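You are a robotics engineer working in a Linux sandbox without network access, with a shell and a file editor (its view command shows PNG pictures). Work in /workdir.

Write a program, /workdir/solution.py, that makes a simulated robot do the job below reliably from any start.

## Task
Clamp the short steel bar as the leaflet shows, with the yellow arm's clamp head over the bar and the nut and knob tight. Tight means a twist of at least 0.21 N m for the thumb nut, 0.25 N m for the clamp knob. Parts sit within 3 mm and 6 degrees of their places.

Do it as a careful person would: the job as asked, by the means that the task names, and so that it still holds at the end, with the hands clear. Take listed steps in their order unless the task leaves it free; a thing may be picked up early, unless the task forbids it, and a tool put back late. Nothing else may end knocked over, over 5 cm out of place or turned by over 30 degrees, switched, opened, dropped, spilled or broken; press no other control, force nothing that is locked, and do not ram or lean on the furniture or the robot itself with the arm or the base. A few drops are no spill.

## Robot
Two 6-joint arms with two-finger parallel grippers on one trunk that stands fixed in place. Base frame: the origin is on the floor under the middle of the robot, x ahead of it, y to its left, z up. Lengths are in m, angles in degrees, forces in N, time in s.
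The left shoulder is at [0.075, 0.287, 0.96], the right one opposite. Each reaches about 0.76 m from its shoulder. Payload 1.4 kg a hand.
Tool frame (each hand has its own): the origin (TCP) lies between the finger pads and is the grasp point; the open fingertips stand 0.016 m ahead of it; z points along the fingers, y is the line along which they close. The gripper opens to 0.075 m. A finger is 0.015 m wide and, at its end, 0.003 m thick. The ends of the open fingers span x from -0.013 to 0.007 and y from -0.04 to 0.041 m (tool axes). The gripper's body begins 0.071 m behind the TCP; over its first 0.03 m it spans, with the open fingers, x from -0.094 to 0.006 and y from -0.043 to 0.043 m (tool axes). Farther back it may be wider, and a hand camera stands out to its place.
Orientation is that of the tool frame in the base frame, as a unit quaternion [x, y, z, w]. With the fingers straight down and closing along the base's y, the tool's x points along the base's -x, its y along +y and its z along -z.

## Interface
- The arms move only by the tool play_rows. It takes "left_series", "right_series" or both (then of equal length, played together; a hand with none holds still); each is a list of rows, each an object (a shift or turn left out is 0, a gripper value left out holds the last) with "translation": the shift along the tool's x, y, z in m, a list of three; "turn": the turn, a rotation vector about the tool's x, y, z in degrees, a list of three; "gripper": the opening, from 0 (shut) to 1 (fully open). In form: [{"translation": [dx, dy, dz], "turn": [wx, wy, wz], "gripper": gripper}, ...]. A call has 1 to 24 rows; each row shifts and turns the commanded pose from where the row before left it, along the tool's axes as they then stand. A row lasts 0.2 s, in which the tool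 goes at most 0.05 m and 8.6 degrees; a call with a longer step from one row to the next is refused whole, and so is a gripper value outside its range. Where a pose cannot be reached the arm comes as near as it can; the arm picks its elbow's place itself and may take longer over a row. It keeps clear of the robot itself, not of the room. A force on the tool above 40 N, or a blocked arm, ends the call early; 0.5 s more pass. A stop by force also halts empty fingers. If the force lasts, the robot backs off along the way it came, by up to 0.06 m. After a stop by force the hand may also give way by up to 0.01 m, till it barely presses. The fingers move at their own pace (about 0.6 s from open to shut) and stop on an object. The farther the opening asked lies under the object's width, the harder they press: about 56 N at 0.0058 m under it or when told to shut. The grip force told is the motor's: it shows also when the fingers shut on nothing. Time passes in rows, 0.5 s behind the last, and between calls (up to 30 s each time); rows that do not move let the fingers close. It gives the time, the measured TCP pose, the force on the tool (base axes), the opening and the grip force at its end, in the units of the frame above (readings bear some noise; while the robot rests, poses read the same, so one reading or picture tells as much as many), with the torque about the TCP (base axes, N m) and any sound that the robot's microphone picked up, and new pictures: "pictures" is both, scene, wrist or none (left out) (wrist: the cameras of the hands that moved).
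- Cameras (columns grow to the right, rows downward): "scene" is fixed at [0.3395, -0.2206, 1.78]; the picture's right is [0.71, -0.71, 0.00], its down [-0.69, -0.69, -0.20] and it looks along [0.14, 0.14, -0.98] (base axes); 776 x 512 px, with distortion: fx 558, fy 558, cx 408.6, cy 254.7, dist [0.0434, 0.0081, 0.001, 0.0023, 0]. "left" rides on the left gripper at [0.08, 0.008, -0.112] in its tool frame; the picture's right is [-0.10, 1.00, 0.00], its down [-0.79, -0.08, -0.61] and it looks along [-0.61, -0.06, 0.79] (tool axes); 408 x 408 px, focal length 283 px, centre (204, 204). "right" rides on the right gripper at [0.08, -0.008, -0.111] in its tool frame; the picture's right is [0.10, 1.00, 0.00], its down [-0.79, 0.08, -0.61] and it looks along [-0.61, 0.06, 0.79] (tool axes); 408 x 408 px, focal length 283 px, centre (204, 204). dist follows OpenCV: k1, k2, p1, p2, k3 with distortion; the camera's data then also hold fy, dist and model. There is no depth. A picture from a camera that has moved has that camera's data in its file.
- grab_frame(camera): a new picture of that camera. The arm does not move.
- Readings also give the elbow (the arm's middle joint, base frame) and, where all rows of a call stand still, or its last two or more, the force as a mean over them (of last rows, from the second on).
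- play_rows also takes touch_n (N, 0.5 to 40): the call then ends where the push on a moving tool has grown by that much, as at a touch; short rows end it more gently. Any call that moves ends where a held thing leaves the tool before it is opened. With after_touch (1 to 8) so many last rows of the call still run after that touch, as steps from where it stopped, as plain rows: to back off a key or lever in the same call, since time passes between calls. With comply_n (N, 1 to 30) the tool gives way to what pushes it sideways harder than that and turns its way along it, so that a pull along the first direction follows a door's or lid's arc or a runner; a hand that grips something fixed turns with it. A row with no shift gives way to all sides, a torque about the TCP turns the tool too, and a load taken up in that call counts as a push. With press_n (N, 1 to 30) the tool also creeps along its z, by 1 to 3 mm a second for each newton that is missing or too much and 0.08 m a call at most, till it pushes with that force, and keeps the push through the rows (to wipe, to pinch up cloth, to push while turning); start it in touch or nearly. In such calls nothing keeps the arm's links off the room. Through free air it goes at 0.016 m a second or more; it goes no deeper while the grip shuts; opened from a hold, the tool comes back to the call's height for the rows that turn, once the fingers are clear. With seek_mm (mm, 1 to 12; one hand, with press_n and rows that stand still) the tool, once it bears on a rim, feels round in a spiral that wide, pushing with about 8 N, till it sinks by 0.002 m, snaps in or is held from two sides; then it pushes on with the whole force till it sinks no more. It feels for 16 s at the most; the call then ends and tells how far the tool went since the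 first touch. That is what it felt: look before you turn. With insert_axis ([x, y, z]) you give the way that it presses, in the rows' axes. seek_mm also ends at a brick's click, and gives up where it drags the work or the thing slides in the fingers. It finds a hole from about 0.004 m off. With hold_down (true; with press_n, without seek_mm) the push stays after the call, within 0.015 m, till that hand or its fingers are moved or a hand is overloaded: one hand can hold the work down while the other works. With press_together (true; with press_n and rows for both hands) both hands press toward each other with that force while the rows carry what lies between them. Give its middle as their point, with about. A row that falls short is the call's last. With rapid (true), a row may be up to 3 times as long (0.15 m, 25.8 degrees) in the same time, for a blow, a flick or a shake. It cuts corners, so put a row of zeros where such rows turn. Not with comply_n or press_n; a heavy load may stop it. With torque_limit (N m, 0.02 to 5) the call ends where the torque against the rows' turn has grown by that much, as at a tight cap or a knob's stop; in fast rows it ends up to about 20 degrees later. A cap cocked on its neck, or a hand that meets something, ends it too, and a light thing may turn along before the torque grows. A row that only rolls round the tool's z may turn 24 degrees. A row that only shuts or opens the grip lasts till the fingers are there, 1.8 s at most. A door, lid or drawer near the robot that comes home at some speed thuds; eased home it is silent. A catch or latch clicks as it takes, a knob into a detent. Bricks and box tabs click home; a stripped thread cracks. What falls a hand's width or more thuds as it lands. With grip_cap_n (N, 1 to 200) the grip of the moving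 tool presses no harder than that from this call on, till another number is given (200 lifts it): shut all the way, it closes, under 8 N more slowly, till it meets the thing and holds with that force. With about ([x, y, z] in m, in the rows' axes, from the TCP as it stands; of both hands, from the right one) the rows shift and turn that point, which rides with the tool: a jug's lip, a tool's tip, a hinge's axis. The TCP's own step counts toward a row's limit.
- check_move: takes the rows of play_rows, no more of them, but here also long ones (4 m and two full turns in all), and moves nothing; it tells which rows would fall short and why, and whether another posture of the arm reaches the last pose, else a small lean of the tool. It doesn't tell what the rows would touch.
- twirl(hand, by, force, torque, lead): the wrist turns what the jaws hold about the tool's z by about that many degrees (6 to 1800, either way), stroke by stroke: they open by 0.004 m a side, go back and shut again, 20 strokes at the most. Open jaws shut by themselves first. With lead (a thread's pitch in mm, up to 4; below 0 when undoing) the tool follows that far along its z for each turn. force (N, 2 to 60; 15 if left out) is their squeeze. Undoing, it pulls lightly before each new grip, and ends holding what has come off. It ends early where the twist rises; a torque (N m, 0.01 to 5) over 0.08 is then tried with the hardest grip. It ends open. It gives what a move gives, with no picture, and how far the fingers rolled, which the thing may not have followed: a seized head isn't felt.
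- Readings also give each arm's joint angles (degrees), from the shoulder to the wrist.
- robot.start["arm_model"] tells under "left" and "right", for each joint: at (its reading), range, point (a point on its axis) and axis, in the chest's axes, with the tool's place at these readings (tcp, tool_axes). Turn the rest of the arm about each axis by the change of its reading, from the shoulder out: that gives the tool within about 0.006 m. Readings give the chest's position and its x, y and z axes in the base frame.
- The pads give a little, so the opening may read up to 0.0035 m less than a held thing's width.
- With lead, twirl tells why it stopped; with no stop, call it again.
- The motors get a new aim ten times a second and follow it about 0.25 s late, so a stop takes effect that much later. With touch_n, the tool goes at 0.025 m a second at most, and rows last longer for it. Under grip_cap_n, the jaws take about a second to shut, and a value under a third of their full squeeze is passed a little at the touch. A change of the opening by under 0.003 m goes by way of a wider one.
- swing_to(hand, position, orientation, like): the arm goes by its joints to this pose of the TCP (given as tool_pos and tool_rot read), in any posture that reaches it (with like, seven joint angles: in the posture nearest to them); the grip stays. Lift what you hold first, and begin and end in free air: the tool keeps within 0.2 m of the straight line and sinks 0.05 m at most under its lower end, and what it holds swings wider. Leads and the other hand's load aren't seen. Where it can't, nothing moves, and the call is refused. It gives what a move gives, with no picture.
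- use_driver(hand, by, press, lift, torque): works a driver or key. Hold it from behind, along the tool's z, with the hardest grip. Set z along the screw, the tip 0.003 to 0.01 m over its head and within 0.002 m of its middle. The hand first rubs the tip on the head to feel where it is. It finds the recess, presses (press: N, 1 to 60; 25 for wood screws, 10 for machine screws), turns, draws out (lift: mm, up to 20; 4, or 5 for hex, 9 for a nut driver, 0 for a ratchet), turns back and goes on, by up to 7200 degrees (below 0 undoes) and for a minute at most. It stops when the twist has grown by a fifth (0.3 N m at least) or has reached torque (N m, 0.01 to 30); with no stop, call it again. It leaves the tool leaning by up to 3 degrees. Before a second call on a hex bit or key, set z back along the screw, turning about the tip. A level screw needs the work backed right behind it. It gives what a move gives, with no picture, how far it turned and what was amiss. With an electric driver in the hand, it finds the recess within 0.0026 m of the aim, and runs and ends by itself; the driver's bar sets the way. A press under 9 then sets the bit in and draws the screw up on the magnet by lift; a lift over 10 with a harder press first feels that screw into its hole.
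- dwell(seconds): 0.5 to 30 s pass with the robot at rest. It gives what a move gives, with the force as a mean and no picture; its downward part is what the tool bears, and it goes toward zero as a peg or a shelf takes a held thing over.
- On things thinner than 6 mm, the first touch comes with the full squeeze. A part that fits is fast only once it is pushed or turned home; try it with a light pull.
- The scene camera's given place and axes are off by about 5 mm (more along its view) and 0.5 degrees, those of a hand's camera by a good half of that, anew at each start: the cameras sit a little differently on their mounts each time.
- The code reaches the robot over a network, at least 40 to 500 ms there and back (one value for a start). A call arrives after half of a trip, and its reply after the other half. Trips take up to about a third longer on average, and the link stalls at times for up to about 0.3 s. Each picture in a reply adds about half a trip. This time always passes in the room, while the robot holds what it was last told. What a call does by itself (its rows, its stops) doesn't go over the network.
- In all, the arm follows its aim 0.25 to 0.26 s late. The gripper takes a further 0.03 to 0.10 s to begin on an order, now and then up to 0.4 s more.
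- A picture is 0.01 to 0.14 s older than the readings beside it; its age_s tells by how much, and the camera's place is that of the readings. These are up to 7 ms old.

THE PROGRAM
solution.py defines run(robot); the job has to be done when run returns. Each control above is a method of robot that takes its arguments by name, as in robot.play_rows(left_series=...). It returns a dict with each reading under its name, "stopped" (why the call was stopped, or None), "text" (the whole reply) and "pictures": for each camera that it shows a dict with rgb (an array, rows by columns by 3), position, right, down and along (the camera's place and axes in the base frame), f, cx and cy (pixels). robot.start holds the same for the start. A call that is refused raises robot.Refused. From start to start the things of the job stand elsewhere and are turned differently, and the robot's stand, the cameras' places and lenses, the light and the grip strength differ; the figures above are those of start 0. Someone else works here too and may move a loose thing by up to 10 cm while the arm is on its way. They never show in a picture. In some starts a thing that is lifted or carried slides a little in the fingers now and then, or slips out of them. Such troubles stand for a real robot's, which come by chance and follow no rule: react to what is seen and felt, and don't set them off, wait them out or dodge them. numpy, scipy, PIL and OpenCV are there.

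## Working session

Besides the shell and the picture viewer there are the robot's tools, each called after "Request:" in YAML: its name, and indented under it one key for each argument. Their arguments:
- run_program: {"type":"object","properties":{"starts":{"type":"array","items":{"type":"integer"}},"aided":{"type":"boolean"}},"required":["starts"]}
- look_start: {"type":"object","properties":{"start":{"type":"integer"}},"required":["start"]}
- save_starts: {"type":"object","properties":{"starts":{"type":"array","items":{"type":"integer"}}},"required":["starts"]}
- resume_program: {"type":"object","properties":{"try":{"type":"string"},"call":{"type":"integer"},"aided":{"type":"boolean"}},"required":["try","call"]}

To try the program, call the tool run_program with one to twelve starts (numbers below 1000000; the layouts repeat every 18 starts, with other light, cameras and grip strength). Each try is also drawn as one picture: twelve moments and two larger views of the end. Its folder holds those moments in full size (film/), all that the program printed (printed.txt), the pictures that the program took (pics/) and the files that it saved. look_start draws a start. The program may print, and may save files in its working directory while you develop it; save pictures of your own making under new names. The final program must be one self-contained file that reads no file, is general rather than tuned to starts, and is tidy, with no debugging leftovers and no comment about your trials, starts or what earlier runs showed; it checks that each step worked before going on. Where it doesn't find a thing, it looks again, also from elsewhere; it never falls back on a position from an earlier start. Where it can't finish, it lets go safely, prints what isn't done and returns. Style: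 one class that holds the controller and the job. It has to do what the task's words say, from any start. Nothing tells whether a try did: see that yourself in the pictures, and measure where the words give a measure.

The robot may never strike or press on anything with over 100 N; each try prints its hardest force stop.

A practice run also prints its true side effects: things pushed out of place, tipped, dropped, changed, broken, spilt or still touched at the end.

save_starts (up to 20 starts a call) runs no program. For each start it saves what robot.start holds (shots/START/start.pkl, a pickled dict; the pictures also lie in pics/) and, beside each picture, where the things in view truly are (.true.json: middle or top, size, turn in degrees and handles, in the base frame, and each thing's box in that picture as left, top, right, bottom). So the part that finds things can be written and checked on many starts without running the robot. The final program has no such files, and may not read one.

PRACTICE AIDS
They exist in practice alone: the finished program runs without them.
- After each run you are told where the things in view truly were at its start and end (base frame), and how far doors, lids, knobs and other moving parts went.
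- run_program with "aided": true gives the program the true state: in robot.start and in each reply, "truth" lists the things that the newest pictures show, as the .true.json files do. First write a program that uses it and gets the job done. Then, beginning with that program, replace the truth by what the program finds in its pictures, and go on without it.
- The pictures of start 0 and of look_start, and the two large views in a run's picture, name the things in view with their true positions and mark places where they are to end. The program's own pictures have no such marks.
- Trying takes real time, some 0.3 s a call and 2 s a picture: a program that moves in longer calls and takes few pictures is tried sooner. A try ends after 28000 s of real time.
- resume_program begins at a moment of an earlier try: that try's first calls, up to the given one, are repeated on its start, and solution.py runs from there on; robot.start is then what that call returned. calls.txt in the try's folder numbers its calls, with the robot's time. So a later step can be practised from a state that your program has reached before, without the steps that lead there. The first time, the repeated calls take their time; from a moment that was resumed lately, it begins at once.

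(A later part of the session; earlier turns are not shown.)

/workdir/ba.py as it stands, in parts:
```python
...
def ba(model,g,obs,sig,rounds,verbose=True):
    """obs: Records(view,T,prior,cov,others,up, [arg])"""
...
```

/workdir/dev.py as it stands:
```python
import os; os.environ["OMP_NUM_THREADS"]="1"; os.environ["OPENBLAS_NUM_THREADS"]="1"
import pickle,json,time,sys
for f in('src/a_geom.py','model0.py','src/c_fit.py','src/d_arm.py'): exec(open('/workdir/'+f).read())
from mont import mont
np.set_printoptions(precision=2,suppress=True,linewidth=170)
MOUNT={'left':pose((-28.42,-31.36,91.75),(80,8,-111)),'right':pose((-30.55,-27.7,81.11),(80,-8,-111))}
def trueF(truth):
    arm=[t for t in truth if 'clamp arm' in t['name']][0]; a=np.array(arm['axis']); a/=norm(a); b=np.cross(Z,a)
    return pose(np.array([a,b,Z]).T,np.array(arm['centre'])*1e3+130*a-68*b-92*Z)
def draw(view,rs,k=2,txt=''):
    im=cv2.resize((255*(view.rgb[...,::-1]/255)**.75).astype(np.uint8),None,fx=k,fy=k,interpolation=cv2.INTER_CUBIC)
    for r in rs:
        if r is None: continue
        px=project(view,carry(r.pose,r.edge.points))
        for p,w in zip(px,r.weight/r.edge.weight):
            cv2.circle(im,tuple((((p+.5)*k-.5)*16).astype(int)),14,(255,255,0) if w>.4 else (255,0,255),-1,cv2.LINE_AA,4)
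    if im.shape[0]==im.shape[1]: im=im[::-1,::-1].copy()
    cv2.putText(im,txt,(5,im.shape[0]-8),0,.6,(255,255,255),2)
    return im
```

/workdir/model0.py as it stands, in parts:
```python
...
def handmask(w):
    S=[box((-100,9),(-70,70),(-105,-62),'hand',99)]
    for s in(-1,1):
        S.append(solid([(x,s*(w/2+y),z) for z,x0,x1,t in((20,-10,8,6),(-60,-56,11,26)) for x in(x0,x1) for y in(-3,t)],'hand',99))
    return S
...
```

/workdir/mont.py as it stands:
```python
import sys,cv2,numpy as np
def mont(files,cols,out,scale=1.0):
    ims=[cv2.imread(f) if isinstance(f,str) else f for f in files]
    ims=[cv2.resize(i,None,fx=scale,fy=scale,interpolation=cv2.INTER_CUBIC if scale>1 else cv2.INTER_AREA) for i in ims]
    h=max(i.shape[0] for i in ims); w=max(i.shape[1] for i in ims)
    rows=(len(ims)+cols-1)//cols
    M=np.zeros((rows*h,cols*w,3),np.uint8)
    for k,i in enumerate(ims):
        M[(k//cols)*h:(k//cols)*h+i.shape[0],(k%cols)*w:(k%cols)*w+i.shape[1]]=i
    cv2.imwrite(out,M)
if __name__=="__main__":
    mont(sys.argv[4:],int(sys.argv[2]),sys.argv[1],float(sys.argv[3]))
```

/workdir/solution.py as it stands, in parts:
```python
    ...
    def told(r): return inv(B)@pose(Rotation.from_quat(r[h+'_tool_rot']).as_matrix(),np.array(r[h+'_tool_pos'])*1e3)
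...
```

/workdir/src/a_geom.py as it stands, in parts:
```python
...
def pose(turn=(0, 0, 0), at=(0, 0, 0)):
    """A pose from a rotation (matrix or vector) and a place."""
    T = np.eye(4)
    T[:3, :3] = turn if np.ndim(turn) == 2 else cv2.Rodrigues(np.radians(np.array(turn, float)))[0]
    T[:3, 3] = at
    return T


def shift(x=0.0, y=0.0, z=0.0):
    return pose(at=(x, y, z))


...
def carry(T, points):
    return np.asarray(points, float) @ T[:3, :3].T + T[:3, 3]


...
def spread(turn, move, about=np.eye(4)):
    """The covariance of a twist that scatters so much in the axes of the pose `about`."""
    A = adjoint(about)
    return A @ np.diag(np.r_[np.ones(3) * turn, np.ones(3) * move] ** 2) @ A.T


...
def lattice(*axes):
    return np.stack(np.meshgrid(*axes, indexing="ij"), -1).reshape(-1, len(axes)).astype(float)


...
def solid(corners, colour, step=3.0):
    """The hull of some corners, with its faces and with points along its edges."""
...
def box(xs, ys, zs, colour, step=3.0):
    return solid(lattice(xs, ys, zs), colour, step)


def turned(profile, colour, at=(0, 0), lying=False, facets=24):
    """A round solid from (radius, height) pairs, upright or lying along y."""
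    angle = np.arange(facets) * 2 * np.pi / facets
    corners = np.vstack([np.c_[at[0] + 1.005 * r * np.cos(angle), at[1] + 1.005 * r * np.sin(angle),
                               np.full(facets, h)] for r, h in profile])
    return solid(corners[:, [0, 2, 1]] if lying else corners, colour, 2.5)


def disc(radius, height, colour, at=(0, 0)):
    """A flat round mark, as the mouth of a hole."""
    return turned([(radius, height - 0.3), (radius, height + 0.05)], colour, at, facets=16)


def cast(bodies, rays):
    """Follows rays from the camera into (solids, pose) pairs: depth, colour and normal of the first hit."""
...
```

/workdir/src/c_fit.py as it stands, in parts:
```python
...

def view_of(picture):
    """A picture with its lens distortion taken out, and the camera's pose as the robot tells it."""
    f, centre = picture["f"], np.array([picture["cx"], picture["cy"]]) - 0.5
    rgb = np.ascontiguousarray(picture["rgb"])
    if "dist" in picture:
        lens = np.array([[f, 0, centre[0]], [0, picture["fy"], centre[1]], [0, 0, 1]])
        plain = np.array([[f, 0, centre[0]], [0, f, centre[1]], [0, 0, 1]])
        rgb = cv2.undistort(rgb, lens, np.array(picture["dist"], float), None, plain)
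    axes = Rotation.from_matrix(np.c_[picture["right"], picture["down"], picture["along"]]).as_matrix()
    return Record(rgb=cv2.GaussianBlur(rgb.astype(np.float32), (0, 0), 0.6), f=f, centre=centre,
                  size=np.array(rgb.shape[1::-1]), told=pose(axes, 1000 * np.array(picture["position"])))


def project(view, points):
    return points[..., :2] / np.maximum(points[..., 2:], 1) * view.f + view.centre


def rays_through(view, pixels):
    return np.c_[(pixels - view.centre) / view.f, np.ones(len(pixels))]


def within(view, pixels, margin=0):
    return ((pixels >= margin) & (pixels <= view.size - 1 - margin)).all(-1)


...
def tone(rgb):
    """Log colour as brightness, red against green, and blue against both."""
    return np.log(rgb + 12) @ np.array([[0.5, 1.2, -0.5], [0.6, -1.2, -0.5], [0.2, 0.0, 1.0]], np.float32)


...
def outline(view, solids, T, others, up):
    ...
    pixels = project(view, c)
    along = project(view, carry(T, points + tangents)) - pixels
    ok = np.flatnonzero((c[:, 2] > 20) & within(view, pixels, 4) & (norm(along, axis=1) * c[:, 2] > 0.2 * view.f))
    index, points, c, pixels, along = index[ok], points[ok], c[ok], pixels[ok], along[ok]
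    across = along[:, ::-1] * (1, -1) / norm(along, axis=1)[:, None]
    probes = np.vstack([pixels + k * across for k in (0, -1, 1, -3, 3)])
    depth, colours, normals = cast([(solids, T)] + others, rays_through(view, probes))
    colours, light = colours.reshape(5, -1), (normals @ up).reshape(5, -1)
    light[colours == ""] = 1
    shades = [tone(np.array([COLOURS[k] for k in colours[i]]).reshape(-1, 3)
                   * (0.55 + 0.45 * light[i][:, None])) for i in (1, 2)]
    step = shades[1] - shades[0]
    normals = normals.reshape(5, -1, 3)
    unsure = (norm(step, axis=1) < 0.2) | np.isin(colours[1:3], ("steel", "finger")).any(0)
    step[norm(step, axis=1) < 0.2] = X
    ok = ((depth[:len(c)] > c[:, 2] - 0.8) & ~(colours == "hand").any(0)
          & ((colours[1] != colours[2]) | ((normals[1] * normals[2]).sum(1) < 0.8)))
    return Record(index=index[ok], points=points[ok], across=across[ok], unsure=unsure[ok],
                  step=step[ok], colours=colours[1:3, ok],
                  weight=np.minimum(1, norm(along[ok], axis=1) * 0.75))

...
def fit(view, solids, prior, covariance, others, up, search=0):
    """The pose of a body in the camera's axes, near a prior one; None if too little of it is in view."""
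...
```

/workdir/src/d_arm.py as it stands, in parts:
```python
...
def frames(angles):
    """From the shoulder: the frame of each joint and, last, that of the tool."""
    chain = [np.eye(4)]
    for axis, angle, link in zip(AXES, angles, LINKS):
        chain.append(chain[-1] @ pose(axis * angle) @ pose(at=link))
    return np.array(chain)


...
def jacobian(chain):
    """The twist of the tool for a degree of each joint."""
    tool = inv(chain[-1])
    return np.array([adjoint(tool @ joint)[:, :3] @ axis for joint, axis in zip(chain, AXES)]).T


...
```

```bash
cd /workdir && cat runs/010*/out.txt; python - <<'E'
from dev import *
L=pickle.load(open('runs/010_start24/log.pkl','rb'))
for b in range(4):
    l=L[28*b:28*b+28]
    A=np.array([x['cmd']-x['q'] for x in l]); m=np.array([x['q2']-x['q'] for x in l])
    f=[np.polyfit(A[:,j],m[:,j],1) for j in range(6)]
    print('slope',np.array(f)[:,0],'off',np.array(f)[:,1],'res',np.array([np.std(m[:,j]-np.polyval(f[j],A[:,j])) for j in range(6)]))
for x in L[28:42]: print(x['cmd']-x['q'],x['q2']-x['q'],x['F'])
E
```

```text
[-15.  40.  66.  60.   0.   0.] 4 0.1 1.5 0.4
 1.3 -0.3 -0.7 |-0.1  0.1 -2.0 |-1.6  0.2 -1.9 |-1.7  0.6 -2.0 |-0.8  0.2 -2.2 |-0.9  0.4 -2.1 |-0.1  0.2 -1.4 | [ 0.03  0.15  0.07 -0.13  0.04  0.08]
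-3.5  0.6 -0.0 |-0.5 -1.3  1.9 | 0.8 -0.7  2.1 | 0.1 -0.6  1.6 | 0.1 -0.4  0.9 | 0.5 -0.2  0.7 |-1.1  0.0 -1.0 | [-0.02  0.02  0.19 -0.01  0.04  0.02]
 1.0 -1.3  0.3 |-0.5 -0.9 -0.5 |-0.1 -0.9 -1.3 |-1.6 -0.3 -1.0 |-1.6 -0.1 -0.9 |-1.4 -0.8 -0.9 |-1.0 -0.5 -0.9 | [-0.13  0.08  0.07  0.07 -0.09  0.05]
 1.1 -1.8  0.2 |-1.1 -1.3 -1.7 |-1.8 -0.9 -1.4 |-1.5  0.1 -0.9 | 0.3 -0.5  0.1 | 0.1 -0.2 -0.2 | 0.1 -0.3 -0.0 | [-0.08 -0.07  0.12 -0.18 -0.13 -0.01]
[-15.  40.  66.  60.   0.   0.] 4 0.5 1.2 0.4
-0.8 -0.7  0.2 |-2.4  0.2 -2.0 |-1.9  0.3 -2.4 |-1.6  1.4 -2.7 |-0.3  1.0 -1.4 | 1.9 -0.4  2.5 | 2.8 -1.3  1.9 | [-0.09  0.12 -0.63  0.02 -0.07 -0.01]
-3.7  1.0 -5.8 |-3.7  0.0 -4.3 |-0.6 -0.6 -1.1 | 0.4 -0.8 -0.9 | 0.1 -0.1 -0.8 | 1.2 -0.2  0.5 | 0.7 -0.4  1.0 | [-0.   -0.35  0.4  -0.54  0.07  0.05]
-2.1  0.7 -2.2 |-0.6  0.5  0.0 |-0.8  0.7  0.0 |-0.2  0.6 -0.1 | 0.8  0.6  1.7 | 1.2 -0.6  1.3 | 1.2 -0.7 -0.2 | [-0.05  0.19 -0.27 -0.05 -0.01  0.  ]
-3.6  0.7 -4.7 |-2.1  0.5 -2.8 |-1.7  0.1 -3.0 |-0.7 -0.5 -1.5 | 0.8 -0.2  0.2 | 1.0 -1.2 -0.8 | 0.8 -0.2  0.6 | [ 0.01  0.02 -0.18  0.02 -0.01 -0.05]
[-15.  40.  66.  60.   0.   0.] 4 1.0 0.9 0.3
-3.0  2.1  0.1 |-2.7  1.3 -0.3 |-2.7  0.2 -2.0 |-1.0  0.2 -2.7 | 0.4  0.3 -2.7 | 0.2 -0.3 -2.5 | 0.0 -1.1 -3.1 | [-0.08  0.45 -0.05 -0.21  0.14 -0.04]
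-1.5 -0.4 -0.8 |-2.5 -1.4 -1.2 |-1.6 -0.1 -2.1 | 0.6  0.9 -1.0 | 1.1  0.3 -1.2 |-0.8  0.9 -2.3 |-1.7  2.2 -1.8 | [0.25 0.03 0.35 0.06 0.1  0.04]
-2.5  3.2 -2.7 |-0.5  2.8 -2.4 |-2.2  3.6 -3.4 |-1.8  0.2 -1.7 |-0.8 -0.6 -0.3 | 0.1 -1.0 -0.9 |-1.5 -0.7  0.1 | [-0.11  0.01 -0.04  0.35  0.02 -0.17]
-2.0 -0.5 -2.9 |-4.1  0.8 -4.9 |-3.5  1.5 -3.0 |-1.9  0.8  0.2 |-0.4  1.3  0.9 | 1.9  0.4  0.5 | 0.3 -0.1  0.3 | [-0.01  0.14 -0.31  0.27  0.04  0.16]
[-15.  40.  66.  60.   0.   0.] 2 0.5 1.5 0.4
-2.8  0.6 -6.2 |-1.2  0.6 -3.5 |-1.3  0.7 -3.9 |-1.4  0.5 -2.4 |-0.7 -1.0 -0.9 | 0.7 -0.5  0.7 |-0.3 -0.4  0.8 | [-0.06 -0.22  0.19 -0.11 -0.01 -0.  ]
 0.3 -1.1  3.1 |-0.1 -0.8  1.7 |-0.2 -0.3  0.8 | 0.1  0.5 -0.1 |-1.9  1.2 -1.5 |-1.7  0.1 -1.2 |-0.5  0.7 -0.9 | [ 0.05  0.23 -0.19  0.29 -0.04  0.1 ]
 1.7  0.3  2.9 | 1.7 -0.3  2.0 |-0.4  0.7  0.3 |-0.5  0.6 -0.6 |-1.0  0.8 -0.3 |-1.3  1.2 -0.7 |-0.8  0.3 -0.8 | [ 0.02  0.06  0.07  0.07  0.04 -0.04]
 1.7  0.7  3.5 |-0.1  1.1  0.8 |-1.0  1.2 -0.1 |-0.0  0.6  0.3 |-0.1  0.5 -0.0 |-0.1 -0.2  0.1 | 0.5 -0.5 -0.5 | [-0.05  0.04  0.06 -0.23 -0.01 -0.  ]
slope [0.27 0.63 0.79 0.73 0.32 0.63] off [-0.03 -0.01  0.26 -0.14 -0.01 -0.01] res [0.08 0.28 0.17 0.16 0.09 0.07]
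slope [0.8  0.6  0.91 0.9  0.96 0.8 ] off [-0.04  0.14  0.2   0.06 -0.05 -0.05] res [0.08 0.17 0.25 0.19 0.06 0.07]
slope [0.55 0.53 0.86 1.04 0.65 0.63] off [0.04 0.11 0.27 0.13 0.02 0.06] res [0.1  0.12 0.29 0.23 0.08 0.1 ]
slope [0.46 0.23 0.83 0.7  0.31 0.48] off [ 0.02  0.02 -0.01  0.14  0.    0.06] res [0.08 0.1  0.18 0.17 0.06 0.07]
[-0.74  0.01 -2.18  2.05 -0.08 -0.8 ] [-0.72  0.06 -1.97  2.01 -0.03 -0.61] [4.0, 0.0, -0.9]
[ 0.13 -0.07  0.19 -0.37 -0.04 -0.07] [ 0.04  0.08  0.36 -0.08 -0.07 -0.08] [-5.1, 1.7, 0.0]
[ 0.12 -0.18 -0.19 -0.4   0.03  0.01] [ 0.03  0.02  0.07 -0.2  -0.02 -0.08] [0.2, 0.4, -0.3]
[ 0.12 -0.26 -0.35 -0.25  0.07  0.12] [ 0.15  0.02  0.04 -0.06  0.02  0.03] [-8.1, 0.8, -0.8]
[-0.05 -0.34 -0.51 -0.19  0.07  0.12] [ 0.02 -0.13 -0.07 -0.17  0.06 -0.08] [0.7, -0.5, -1.4]
[-0.12 -0.25 -0.56  0.03  0.02  0.25] [-0.12  0.02 -0.92  0.57 -0.06  0.  ] [-1.4, 1.4, -1.3]
[-0.03 -0.29  0.45 -0.57  0.08  0.31] [-0.1   0.07  0.05 -0.35 -0.03  0.14] [-1.7, 1.0, -0.5]
[ 1.06 -2.41  5.12 -2.13  0.31  0.94] [ 0.84 -1.59  4.9  -1.9   0.15  0.79] [4.9, -2.0, 0.7]
[ 0.04 -0.5  -0.76  0.14  0.13 -0.02] [-0.08 -0.06 -0.25  0.3   0.09 -0.09] [-3.1, 1.3, -2.4]
[ 0.16 -0.59 -0.71 -0.17  0.06  0.09] [ 0.04 -0.07 -0.61  0.09  0.05  0.05] [0.0, -0.3, -1.1]
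[ 0.15 -0.64 -0.12 -0.35  0.    0.06] [-0.05  0.02 -0.06 -0.17 -0.15 -0.03] [2.1, -0.9, -0.6]
[ 0.24 -0.78  0.05 -0.26  0.17  0.1 ] [ 0.08 -0.01 -0.02  0.14  0.03  0.08] [-0.2, -0.9, -1.0]
[ 0.19 -0.89  0.19 -0.47  0.17  0.03] [ 0.04 -0.28  0.19 -0.38  0.07  0.04] [1.5, -0.6, -0.6]
[ 0.15 -0.67  0.09 -0.11  0.13 -0.02] [-0.01 -0.37  0.52 -0.41  0.08 -0.  ] [-0.1, 0.1, -0.6]
```

```bash
cd /workdir && python - <<'E'
from dev import *
for run,sl in(('008_start24',slice(0,120)),('008_start6',slice(0,120)),('010_start24',slice(0,112)),('009_start24',slice(0,120))):
    l=pickle.load(open(f'runs/{run}/log.pkl','rb'))[sl]
    tau=[]
    for x in l:
        ch=frames(x['q2']); R=ch[-1][:3,:3]; J=jacobian(ch); W=np.r_[R.T@x['M'],R.T@x['F']]
        tau.append(-(J[:3].T@W[:3]+np.degrees(J[3:].T@W[3:])/1e3))
    tau=np.array(tau); E=np.array([x['cmd']-x['q2'] for x in l])
    f=[np.polyfit(E[:,j],tau[:,j],1) for j in range(6)]; r=np.array([tau[:,j]-np.polyval(f[j],E[:,j]) for j in range(6)]).T
    print(run,'kp/deg',np.array(f)[:,0],'off',np.array(f)[:,1],'res',r.std(0),'tau sd',tau.std(0),'E sd',E.std(0),'ac',[np.corrcoef(r[1:,j],r[:-1,j])[0,1].round(2) for j in range(6)])
    if '009' in run:
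        for t,e in list(zip(tau,E))[48:72]: print(t,e)
E
```

```text
008_start24 kp/deg [0.61 0.23 1.24 0.05 0.04 0.06] off [-0.02 -0.13 -0.04 -0.08 -0.01 -0.  ] res [0.24 0.66 1.12 0.99 0.1  0.04] tau sd [0.28 0.68 1.33 0.99 0.1  0.04] E sd [0.24 0.79 0.58 0.32 0.25 0.26] ac [np.float64(0.09), np.float64(-0.27), np.float64(0.08), np.float64(-0.15), np.float64(0.19), np.float64(0.14)]
008_start6 kp/deg [0.64 0.22 1.42 0.41 0.04 0.12] off [ 0.07 -0.02 -0.05  0.05 -0.02  0.01] res [0.27 0.71 1.22 1.03 0.12 0.05] tau sd [0.31 0.73 1.4  1.04 0.12 0.06] E sd [0.24 0.75 0.49 0.33 0.26 0.26] ac [np.float64(0.2), np.float64(-0.14), np.float64(0.09), np.float64(-0.11), np.float64(0.14), np.float64(0.1)]
010_start24 kp/deg [ 0.48  0.18  0.98  0.5  -0.2   0.14] off [-0.   -0.39 -0.33 -0.27 -0.   -0.  ] res [0.27 0.64 1.27 0.93 0.1  0.05] tau sd [0.29 0.64 1.3  0.94 0.11 0.05] E sd [0.17 0.42 0.29 0.26 0.11 0.14] ac [np.float64(0.0), np.float64(0.22), np.float64(0.12), np.float64(0.15), np.float64(0.03), np.float64(0.03)]
009_start24 kp/deg [ 0.74 -0.08  1.73 -1.1  -0.11  0.16] off [ 0.01 -0.14  0.03 -0.12 -0.01  0.01] res [0.24 0.52 0.87 0.83 0.09 0.04] tau sd [0.26 0.52 1.14 0.88 0.1  0.04] E sd [0.14 0.76 0.42 0.26 0.17 0.17] ac [np.float64(-0.03), np.float64(0.22), np.float64(0.29), np.float64(0.49), np.float64(0.06), np.float64(0.05)]
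[-0.04 -0.03 -1.63 -1.54  0.06  0.02] [-0.23  0.86 -0.04 -0.05 -0.08 -0.16]
[-0.15 -0.8  -1.91 -1.37  0.05 -0.  ] [-0.03  0.55 -0.2  -0.    0.01 -0.09]
[ 0.    0.78  1.74  1.23  0.01 -0.02] [-0.1  -0.13 -0.15  0.09 -0.04 -0.13]
[-0.   -0.26 -0.09  0.06  0.01  0.02] [-0.04 -0.03 -0.07 -0.1   0.04 -0.09]
[-0.33 -1.02 -0.7  -0.12  0.13 -0.03] [-0.05 -0.24  0.11 -0.3   0.06 -0.1 ]
[ 0.07 -0.77 -1.15 -0.65 -0.05  0.01] [-0.05 -0.26 -0.1  -0.18  0.04 -0.21]
[-0.26  0.35  0.71  0.45  0.13 -0.02] [-0.04  0.03 -0.07 -0.2   0.04 -0.18]
[ 0.08 -0.54 -0.53 -0.23  0.01 -0.03] [-0.03  0.   -0.07 -0.18  0.04 -0.17]
[-0.08 -0.35  0.02  0.22  0.01  0.02] [ 0.07 -1.31  0.23  0.08  0.08  0.05]
[-0.07 -0.28  0.61  0.77  0.06  0.02] [ 0.06 -1.28  0.25  0.14  0.07  0.14]
[-0.09 -0.1   0.82  0.88  0.09 -0.02] [ 0.06 -1.27  0.26  0.12  0.08  0.12]
[-0.05 -0.09  0.56  0.6   0.07  0.02] [ 0.06 -1.28  0.26  0.13  0.08  0.12]
[-0.31 -0.05  0.73  0.75  0.12  0.01] [ 0.06 -1.27  0.27  0.11  0.08  0.12]
[ 0.22  0.22  0.78  0.66 -0.02 -0.  ] [ 0.06 -1.27  0.27  0.12  0.08  0.12]
[-0.19 -0.5   0.24  0.52  0.11 -0.01] [ 0.06 -1.29  0.32  0.08  0.08  0.12]
[ 0.2  -0.15  0.38  0.49 -0.05  0.07] [ 0.07 -1.24  0.24  0.12  0.08  0.12]
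[-0.19 -1.54 -2.37 -1.42  0.05 -0.08] [ 0.06  0.1  -0.61  0.38  0.07 -0.01]
[-0.03 -1.18 -1.72 -1.    0.01 -0.02] [-0.01  0.05 -0.29  0.25  0.15  0.04]
[-0.06 -0.34 -0.58 -0.35  0.02 -0.03] [ 0.04  0.19 -0.37  0.35  0.17 -0.04]
[ 0.15 -0.43 -0.58 -0.33 -0.07  0.03] [ 0.05  0.19 -0.36  0.35  0.17 -0.01]
[-0.45  0.68  0.8   0.4   0.19 -0.07] [ 0.06  0.2  -0.37  0.34  0.17  0.  ]
[ 0.32  0.15  0.14  0.03 -0.15  0.05] [ 0.06  0.24 -0.38  0.36  0.18 -0.  ]
[ 0.    0.31  0.4   0.22 -0.04 -0.  ] [ 0.03  0.24 -0.4   0.37  0.17 -0.03]
[ 0.2  -0.11 -0.2  -0.11 -0.1   0.04] [-0.01  0.26 -0.4   0.36  0.17  0.05]
```

```bash
cd /workdir && python - <<'E'
from dev import *
t=json.load(open('shots/0/pics/000_left.true.json')); print(str(t)[:400])
ims=[]
for s in range(18):
    st=pickle.load(open(f'shots/{s}/start.pkl','rb'))
    for h in('left','right'): ims.append(st['pictures'][h]['rgb'][::-1,::-1,::-1])
mont(ims,9,'v/a.png',.5)
E
```

```text
{'time_s': 0.0, 'things': [{'name': 'vee block', 'centre': [0.281, 0.017, 0.755], 'size': [0.045, 0.025, 0.03], 'yaw': 48.0, 'tilt': 0, 'foot_top_z': [0.74, 0.77], 'box': [121, 77, 165, 122]}, {'name': 'vee block', 'centre': [0.231, 0.169, 0.755], 'size': [0.045, 0.025, 0.03], 'yaw': -17.0, 'tilt': 0, 'foot_top_z': [0.74, 0.77], 'box': [251, 26, 292, 78]}, {'name': 'end stop', 'centre': [0.43, 0.2
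```

View /workdir/v/a.png

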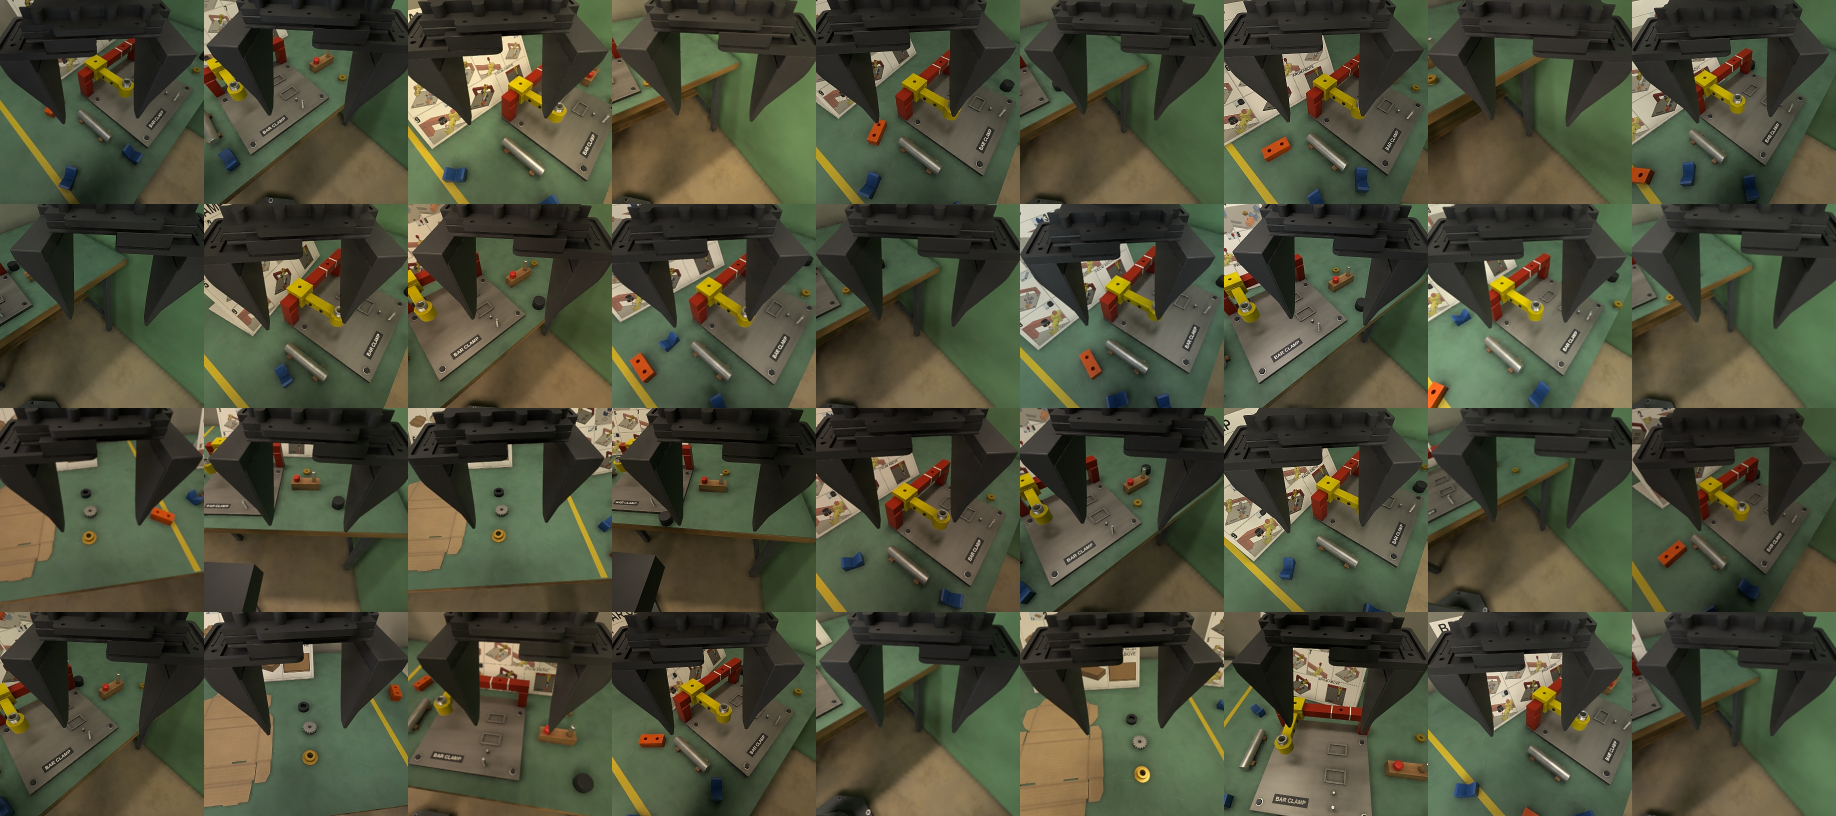

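```bash
cd /workdir && cat > t7.py <<'E'
from ba import *
import dev
cams={(c['run'],c['h'],c['i']):c for c in pickle.load(open('cams.pkl','rb'))}
def block(g):
    g=Record(**g); return [dev.solid([(s*x,y,z) for x,z in((0,0),(g.l,0),(g.l,g.h),(g.f,g.h),(0,g.n)) for y in(-g.w,g.w)],'blue',2) for s in(-1,1)]
def stop(g):
    g=Record(**g); return [box((-g.w,g.w),(-g.l,g.l),(0,g.h),'orange',2)]+[disc(g.r,g.h,'hole',(0,s*g.d)) for s in(-1,1)]
def nut(g):
    g=Record(**g); return [turned([(g.r0,0),(g.r,g.h)],'brass'),disc(g.i,g.h,'hole')]
def knob(g):
    g=Record(**g); return [turned([(g.r,0),(g.r,g.k)],'dark',facets=32),turned([(g.r2,g.k-1),(g.r2,g.h)],'dark',facets=32)]
M={'vee block':(block,dict(l=22.5,w=12.5,h=30,f=18,n=12),dict(l=.01)),'end stop':(stop,dict(w=14,l=32,h=26,r=4.5,d=16),dict(l=.01)),'thumb nut':(nut,dict(r0=14,r=14,h=15,i=4.3),dict(r0=.01)),'clamp knob':(knob,dict(r=20,k=22,r2=19,h=28),dict(r=.01))}
ims=[]
for name,(m,g,sig) in M.items():
    obs=[]
    for run in('004_start24','004_start6'):
        L=[l for l in pickle.load(open(f'runs/{run}/log.pkl','rb')) if l['tag']]
        for i,l in enumerate(L):
            h=l['hand']; v=view_of(l['pictures'][h]); c=cams.get((run,h,i)); good=c and c['matched']>70
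            cam=c['cam'] if good else v.told
            for t in l['truth']:
                if t['name']!=name: continue
                P=pose(Z*t['yaw'],np.r_[np.array(t['centre'][:2])*1e3,740]); T=inv(cam)@P
                if not(T[2,3]>50 and norm(T[:3,3])<330 and within(v,project(v,T[:3,3]),20)): continue
                cov=spread(1,1.5) if good else spread(2,8)+spread(2,0,inv(T))
                others=[(handmask(l[h+'_width']*1e3),inv(MOUNT[h]))]
                r=fit(v,m(g),T,cov,others,cam[2,:3],5)
                if r and r.share>.45 and r.matched>20: obs.append(Record(view=v,T=r.pose,prior=T,cov=cov,others=others,up=cam[2,:3]))
    print(name,len(obs)); sig['*']=1
    g=ba(m,g,obs,sig,[1.5,1,1,1,1,1,1],False); print(np.array([o.r.share for o in obs]))
    for o in sorted(obs,key=lambda o:-o.r.matched)[:4]:
        im=draw(o.view,[o.r],4); p=(408-project(o.view,carry(o.T,[0,0,12])))*4
        ims.append(cv2.getRectSubPix(im,(360,300),tuple(p)))
mont(ims,4,'v/a.png')
E
time python t7.py
```

```text
vee block 24
l=22.50(0.01), w=12.47(0.04), h=28.98(0.19), f=17.20(0.06), n=11.80(0.15)
[0.56 0.66 0.64 0.55 0.62 0.68 0.66 0.67 0.64 0.86 0.56 0.58 0.61 0.55 0.68 0.65 0.69 0.62 0.67 0.63 0.79 0.77 0.65 0.68]
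end stop 6
w=13.84(0.11), l=32.00(0.01), h=26.17(0.47), r=5.02(0.83), d=16.35(0.94)
[0.56 0.54 0.55 0.54 0.6  0.55]
thumb nut 0
r0=14.00(0.01), r=14.00(1.00), h=15.00(1.00), i=4.30(1.00)
[]
clamp knob 12
r=19.99(0.01), k=19.37(0.19), r2=18.80(0.09), h=26.86(0.14)
[0.6  0.59 0.59 0.57 0.58 0.58 0.52 0.58 0.57 0.52 0.56 0.57]
real	0m19.705s
user	0m19.083s
sys	0m0.567s
```

View /workdir/v/a.png

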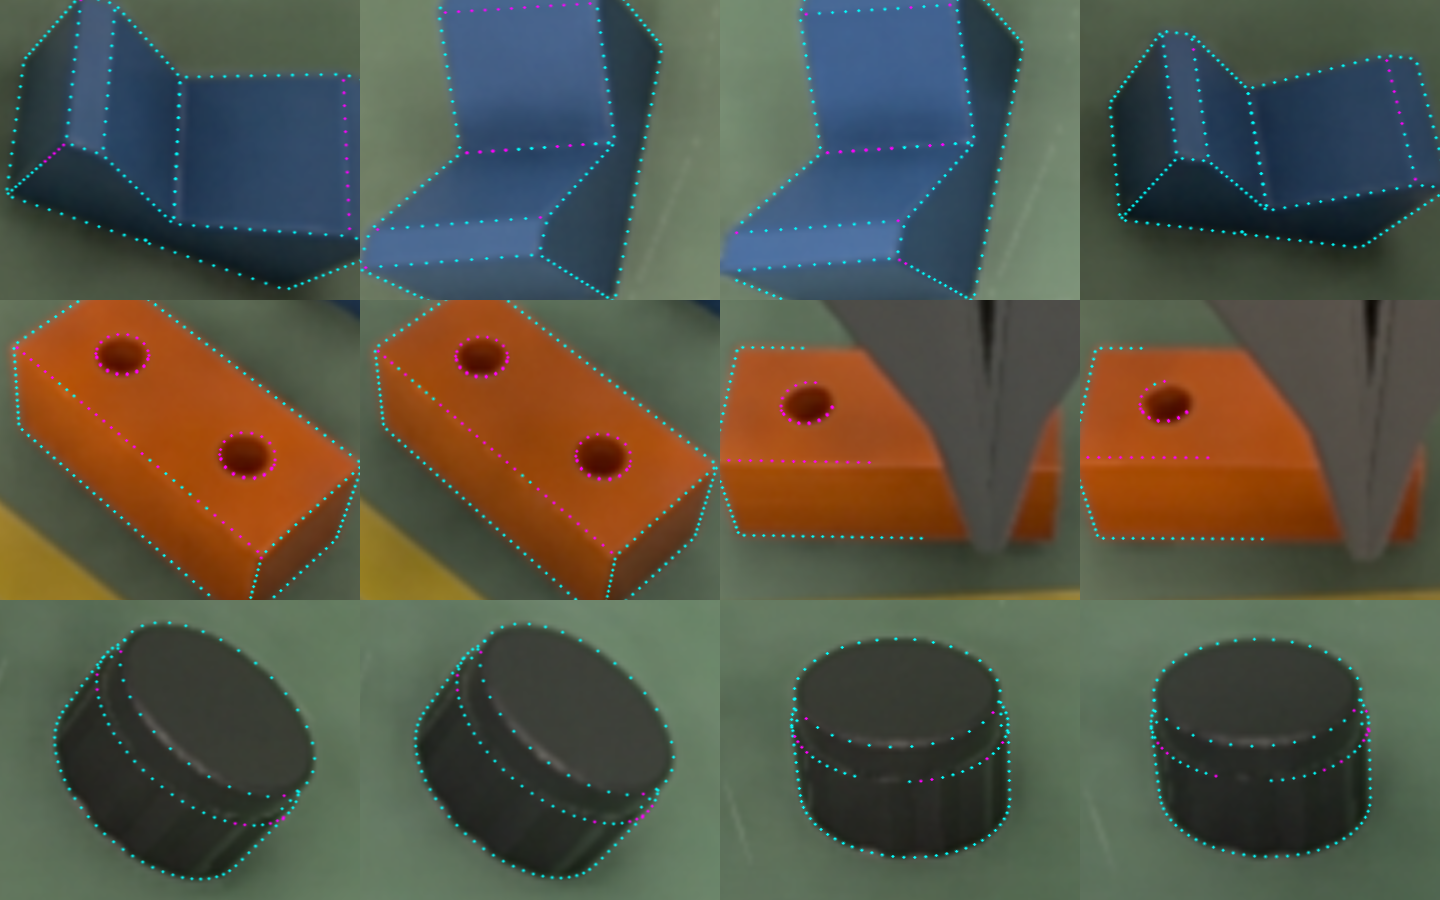

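```bash
cd /workdir && cat > src/b_shapes.py <<'E'
# ---------------------------------------------------------------- what the things look like
# The fixture's frame lies on the table under the clamp head's working place: x along the bridge, y toward it.
# A part's frame lies in the middle of its underside.

COLOURS = {"": (70, 85, 64), "plate": (95, 88, 73), "red": (138, 38, 20), "yellow": (175, 150, 8),
           "white": (175, 160, 135), "dark": (42, 40, 36), "steel": (140, 135, 113), "wood": (122, 88, 50),
           "blue": (30, 60, 100), "orange": (185, 70, 20), "brass": (150, 110, 30), "cherry": (170, 43, 26),
           "hand": (45, 43, 40), "finger": (55, 52, 48), "hole": (0, 0, 0)}
PLATE_TOP, PARKED, PIN_HOLE, DOWEL, STUD = 12, -130.2, 115.2, -78, -110


def fixture_solids():
    solids = [box((-190, 90), (-135, 135), (0, PLATE_TOP), "plate", 4),
              box((-142.6, -57.7), (-115.3, -95.4), (11, 12.1), "dark"),
              turned([(3.5, 11), (3.5, 25), (2.5, 26)], "steel", (0, DOWEL), facets=16),
              turned([(3.85, 11), (3.85, 46), (2.85, 47)], "steel", (0, STUD), facets=16),
              box((-190, 90), (100.1, 130.3), (78.6, 104), "red", 4), disc(4.5, 104, "hole", (0, PIN_HOLE))]
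    solids += [box(xs, (100.1, 130.3), (11, 79.6), "red", 4) for xs in ((-190, -160.3), (60.3, 90))]
    for x, y in lattice((-172.5, 72.5), (-117.5, 70)):
        solids += [turned([(8.3, 11), (8.3, 13)], "white", (x, y), facets=16),
                   solid([(x + 6.7 * np.cos(a), y + 6.7 * np.sin(a), z)
                          for a in np.radians(np.arange(40, 400, 60)) for z in (12, 17.6)], "dark")]
    for side in (-1, 1):
        solids.append(box((24.3 * side, 27.9 * side), (99.9, 130.5), (79.6, 104.2), "white"))
        for y in (-38, 38):
            solids += [box((23.15 * side, 27.8 * side), (y - 17.7, y + 17.7), (11, 16.4), "plate"),
                       box((-27.8, 27.8), (y + 13.15 * side, y + 17.7 * side), (11, 16.4), "plate")]
    return solids


def carriage_solids(x=0):
    return [box((x - 23.9, x + 23.9), (91.5, 139), (71, 116.2), "yellow"), disc(4.5, 116.2, "hole", (x, PIN_HOLE)),
            box((x - 11.4, x + 11.4), (10, 100), (79.5, 101.4), "yellow"),
            turned([(19.8, 72.8), (19.8, 104.5)], "yellow", (x, 0), facets=32),
            turned([(11.85, 103.5), (11.85, 115.3), (10.35, 116.8)], "steel", (x, 0)), disc(8.4, 116.8, "hole", (x, 0))]


def finger_solids(opening, colour, pad=0):
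    """Both fingers in the tool's frame, made thicker all round by `pad`."""
    levels = [(16.3 + pad, -6, 5.3, 3), (-13.3, -27.7, 7.6, 6.6), (-49.9, -45, 11.6, 17.7), (-70, -60, 14, 24)]
    return [solid([(x, side * (opening / 2 + y), z) for z, back, front, thick in pair
                   for x in (back - pad, front + pad) for y in (-pad, thick + pad)], colour, 2 + 50 * pad)
            for side in (-1, 1) for pair in zip(levels, levels[1:])]


PALM = [box((-100, 14), (-75, 75), (-105, -54), "hand", 200)]
PAD = np.array([-1.5, 0, 8])


def hand_balls(opening):
    """Balls (x, y, z, radius) that take in a hand with its camera and wrist, in the tool's frame."""
    fingers = [(x, side * (opening / 2 + thick / 2), z, radius)
               for z, back, front, thick, radius in ((15, -4.5, 4, 3, 2), (8, -10, 4.5, 4, 3), (0, -15, 4, 5, 4),
                                                     (-12, -23, 4, 7, 6), (-25, -28, 4, 11, 9), (-40, -33, 3, 15, 13))
               for x in np.linspace(back, front, 3) for side in (-1, 1)]
    palm = [(*p, 24) for p in lattice((-82, -44, -6), (-1, -0.4, 0.4, 1), (-68,)) * (1, max(36, opening / 2 + 12), 1)]
    stalk = [(x, 0, -116, 22) for x in (10, 45)] + [(88, 0, -120, 36)]
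    wrist = [(-44, 0, z, 50) for z in (-110, -150, -180)]
    return np.array(fingers + palm + stalk + wrist)


def grip(point, closing, lean, width, turns=(np.eye(4),)):
    """A way to hold a part: the pads at a point, closing level along a heading, the fingers leaning from upright."""
    tool = pose(Z * (closing - 90), point) @ pose(Y * (180 - lean)) @ pose(at=-PAD)
    return Record(tool=tool, lean=lean, width=width, point=np.array(point, float))


def kind(colour, solids, turns, grips):
    corners = np.vstack([s.corners for s in solids])
    low, high = corners.min(0), corners.max(0)
    return Record(colour=colour, solids=solids, turns=np.array(turns), grips=grips, middle=(low + high) / 2,
                  size=high - low, corners=corners)


def part_kinds():
    leans = range(-40, 70, 10)
    halves, rounds = [pose(), pose(Z * 180)], [pose(Z * a) for a in range(0, 360, 10)]
    rolls = [shift(z=12.5) @ pose(Y * a) @ shift(z=-12.5) @ half for a in range(0, 360, 15) for half in halves]

    def grips(*styles):
        return [grip(point, closing, lean, width) for point, closing, width in styles for lean in leans]

    return {
        "vee block": kind("blue", [solid([(side * x, y, z) for y in (-12.5, 12.5) for x, z in
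                                          ((0, 0), (22.5, 0), (22.5, 29.6), (17.3, 29.6), (0, 12.2))], "blue", 2)
                                   for side in (-1, 1)],
                          halves, grips(((0, 0, 18), 0, 45), ((14, 0, 13), 90, 25), ((-14, 0, 13), 90, 25))),
        "end stop": kind("orange", [box((-14, 14), (-32, 32), (0, 26), "orange", 2)]
                         + [disc(4.9, 26, "hole", (0, y)) for y in (-16, 16)], halves, grips(((0, 0, 15), 0, 28))),
        "thumb nut": kind("brass", [turned([(14, 0), (14, 15)], "brass"), disc(4.4, 15, "hole")],
                          rounds, grips(((0, 0, 11.5), 0, 28))),
        "bar": kind("steel", [turned([(12.5, -60), (12.5, 60)], "steel", (0, 12.5), lying=True)],
                    rolls, grips(((0, 0, 12.5), 0, 25))),
        "index pin": kind("cherry", [turned([(10.8, 30), (10.8, 48), (8.8, 50)], "cherry"),
                                     turned([(3, 0), (4, 1.5), (4, 31)], "steel", facets=16)],
                          rounds, grips(((0, 0, 43), 0, 22))),
        "ram": kind("steel", [turned([(6, 0), (7, 1), (7, 71), (6, 72)], "steel", facets=16)],
                    rounds, grips(((0, 0, 66), 0, 14))),
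        "clamp knob": kind("dark", [turned([(20, 0), (20, 20)], "dark", facets=32),
                                    turned([(18.8, 19), (18.8, 27.3)], "dark", facets=32)],
                           rounds, grips(((0, 0, 14), 0, 40)))}
E
python - <<'E'
s=open('/workdir/src/c_fit.py').read()
s=s.replace('''    light[colours == ""] = 1
    shades = [tone(np.array([COLOURS[k] for k in colours[i]]).reshape(-1, 3)
                   * (0.55 + 0.45 * light[i][:, None])) for i in (1, 2)]
    step = shades[1] - shades[0]
''','''    light[colours == ""] = 1
    shades = np.array([COLOURS[k] for k in colours[1:3].ravel()]).reshape(2, -1, 3) * (0.55 + 0.45 * light[1:3, :, None])
    shades = tone(np.where((colours[1:3] == "hole")[..., None], 0.35 * shades[::-1], shades))
    step = shades[1] - shades[0]
''').replace("def view_of(picture):","EDGE_NOISE = 1.0\n\n\ndef view_of(picture):")
open('/workdir/src/c_fit.py','w').write(s)
E
sed -i "s#for f in('src/a_geom.py','model0.py',#for f in('src/a_geom.py','model0.py','src/b_shapes.py',#" dev.py
cat > t8.py <<'E'
from dev import *
K=part_kinds(); N={'short steel bar':'bar','small ram':'ram'}
FX=fixture_solids()+carriage_solids(PARKED)
from collections import defaultdict
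C=defaultdict(list)
pix=lattice(np.arange(0,408,2),np.arange(0,408,2))
for s in range(18):
  st=pickle.load(open(f'shots/{s}/start.pkl','rb'))
  th=sum([json.load(open(f'shots/{s}/pics/000_{c}.true.json'))['things'] for c in('scene','left','right')],[])
  try: F=trueF(th)
  except IndexError: continue
  for h in('left','right'):
    v=view_of(st['pictures'][h]); T=inv(v.told)@F; hand=[(finger_solids(75,'hand',4)+PALM,inv(MOUNT[h]))]
    r=fit(v,FX,T,spread(1.5,8,inv(T))+spread(1.5,1),hand,v.told[2,:3],6)
    if r is None or r.matched<40 or r.share<.25: print(s,h,r and (round(r.matched),round(r.share,2)));continue
    cam=F@inv(r.pose); B=[(FX,r.pose),([box((135.3,235),(-16,16),(0,32),'wood')],r.pose)]
    for t in json.load(open(f'shots/{s}/pics/000_{h}.true.json'))['things']:
        n=N.get(t['name'],t['name'])
        if n in K:
            c=np.array(t['centre'])*1e3; P=inv(cam)@pose(Z*t['yaw'],c-K[n].middle)
            B.append((K[n].solids,P))
    _,col,_=cast(B+hand,rays_through(v,pix)); col=col.reshape(204,204).T; im=v.rgb[::2,::2]
    for k in set(col.ravel()):
        m=cv2.erode((col==k).astype(np.uint8),np.ones((3,3)))>0
        if k=='': m&=(im[...,1]>im[...,0]*1.1)
        if m.sum()>3: C[k].append(np.percentile(tone(im[m]),[15,50,85],axis=0))
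for k,c in C.items():
    c=np.array(c); print('%-7s'%k,len(c),'med',np.median(c[:,1],0),'min',c[:,1].min(0),'max',c[:,1].max(0),'lo',np.median(c[:,0],0),'hi',np.median(c[:,2],0))
E
time python t8.py
```

```text
1 right (16, np.float64(0.46))
2 right (27, np.float64(0.57))
3 right None
4 right (35, np.float64(0.57))
6 right (35, np.float64(0.61))
8 right (17, np.float64(0.49))
14 left None
15 right (16, np.float64(0.44))
16 left None
17 right (18, np.float64(0.46))
        22 med [ 5.89 -0.24 -0.15] min [ 5.66 -0.32 -0.25] max [ 6.25 -0.16 -0.07] lo [ 5.61 -0.26 -0.2 ] hi [ 6.05 -0.22 -0.14]
plate   22 med [ 6.01  0.07 -0.17] min [ 5.78  0.01 -0.27] max [ 6.31  0.15 -0.09] lo [ 5.83  0.06 -0.21] hi [ 6.2   0.09 -0.17]
blue    18 med [ 5.05 -0.52  0.6 ] min [ 4.45 -0.65  0.43] max [ 5.45 -0.41  0.75] lo [ 4.76 -0.59  0.42] hi [ 5.43 -0.37  0.67]
dark    22 med [ 5.91  0.04 -0.12] min [ 5.15 -0.02 -0.2 ] max [ 6.49  0.11 -0.02] lo [ 5.22  0.03 -0.14] hi [ 6.62  0.06 -0.1 ]
hole    12 med [ 5.27  0.11 -0.32] min [ 4.45  0.   -1.17] max [ 5.52  1.66 -0.14] lo [ 5.04  0.09 -0.5 ] hi [ 5.37  0.19 -0.29]
red     21 med [ 5.19  1.27 -0.98] min [ 4.54  1.11 -1.1 ] max [ 5.47  1.4  -0.81] lo [ 4.8   1.13 -1.12] hi [ 5.42  1.4  -0.87]
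hand    22 med [ 5.23  0.03 -0.12] min [ 4.94 -0.03 -0.26] max [ 5.39  0.11 -0.04] lo [ 4.76 -0.16 -0.21] hi [ 5.95  0.06 -0.09]
steel   21 med [ 6.23  0.05 -0.14] min [ 5.81 -0.01 -0.32] max [ 6.61  0.12 -0.05] lo [ 5.85 -0.   -0.22] hi [ 6.66  0.06 -0.12]
yellow  21 med [ 6.08  0.17 -2.28] min [ 5.71  0.11 -2.55] max [ 6.37  0.25 -1.95] lo [ 5.68  0.15 -2.7 ] hi [ 6.29  0.2  -1.89]
brass   7 med [ 5.82  0.21 -1.07] min [ 5.36  0.17 -1.19] max [ 6.03  0.25 -1.03] lo [ 5.35  0.18 -1.27] hi [ 5.95  0.23 -0.94]
orange  10 med [ 5.94  0.99 -1.33] min [ 5.42  0.89 -1.47] max [ 6.41  1.07 -0.99] lo [ 5.38  0.88 -1.47] hi [ 6.    1.02 -1.09]
wood    6 med [ 5.59  0.33 -0.65] min [ 5.21  0.23 -0.74] max [ 6.    0.41 -0.56] lo [ 5.49  0.27 -0.69] hi [ 5.99  0.39 -0.62]
cherry  4 med [ 5.36  1.45 -0.98] min [ 5.02  1.39 -1.08] max [ 5.83  1.52 -0.88] lo [ 5.21  1.28 -1.07] hi [ 5.92  1.56 -0.78]
real	0m29.234s
user	0m27.143s
sys	0m0.760s
```

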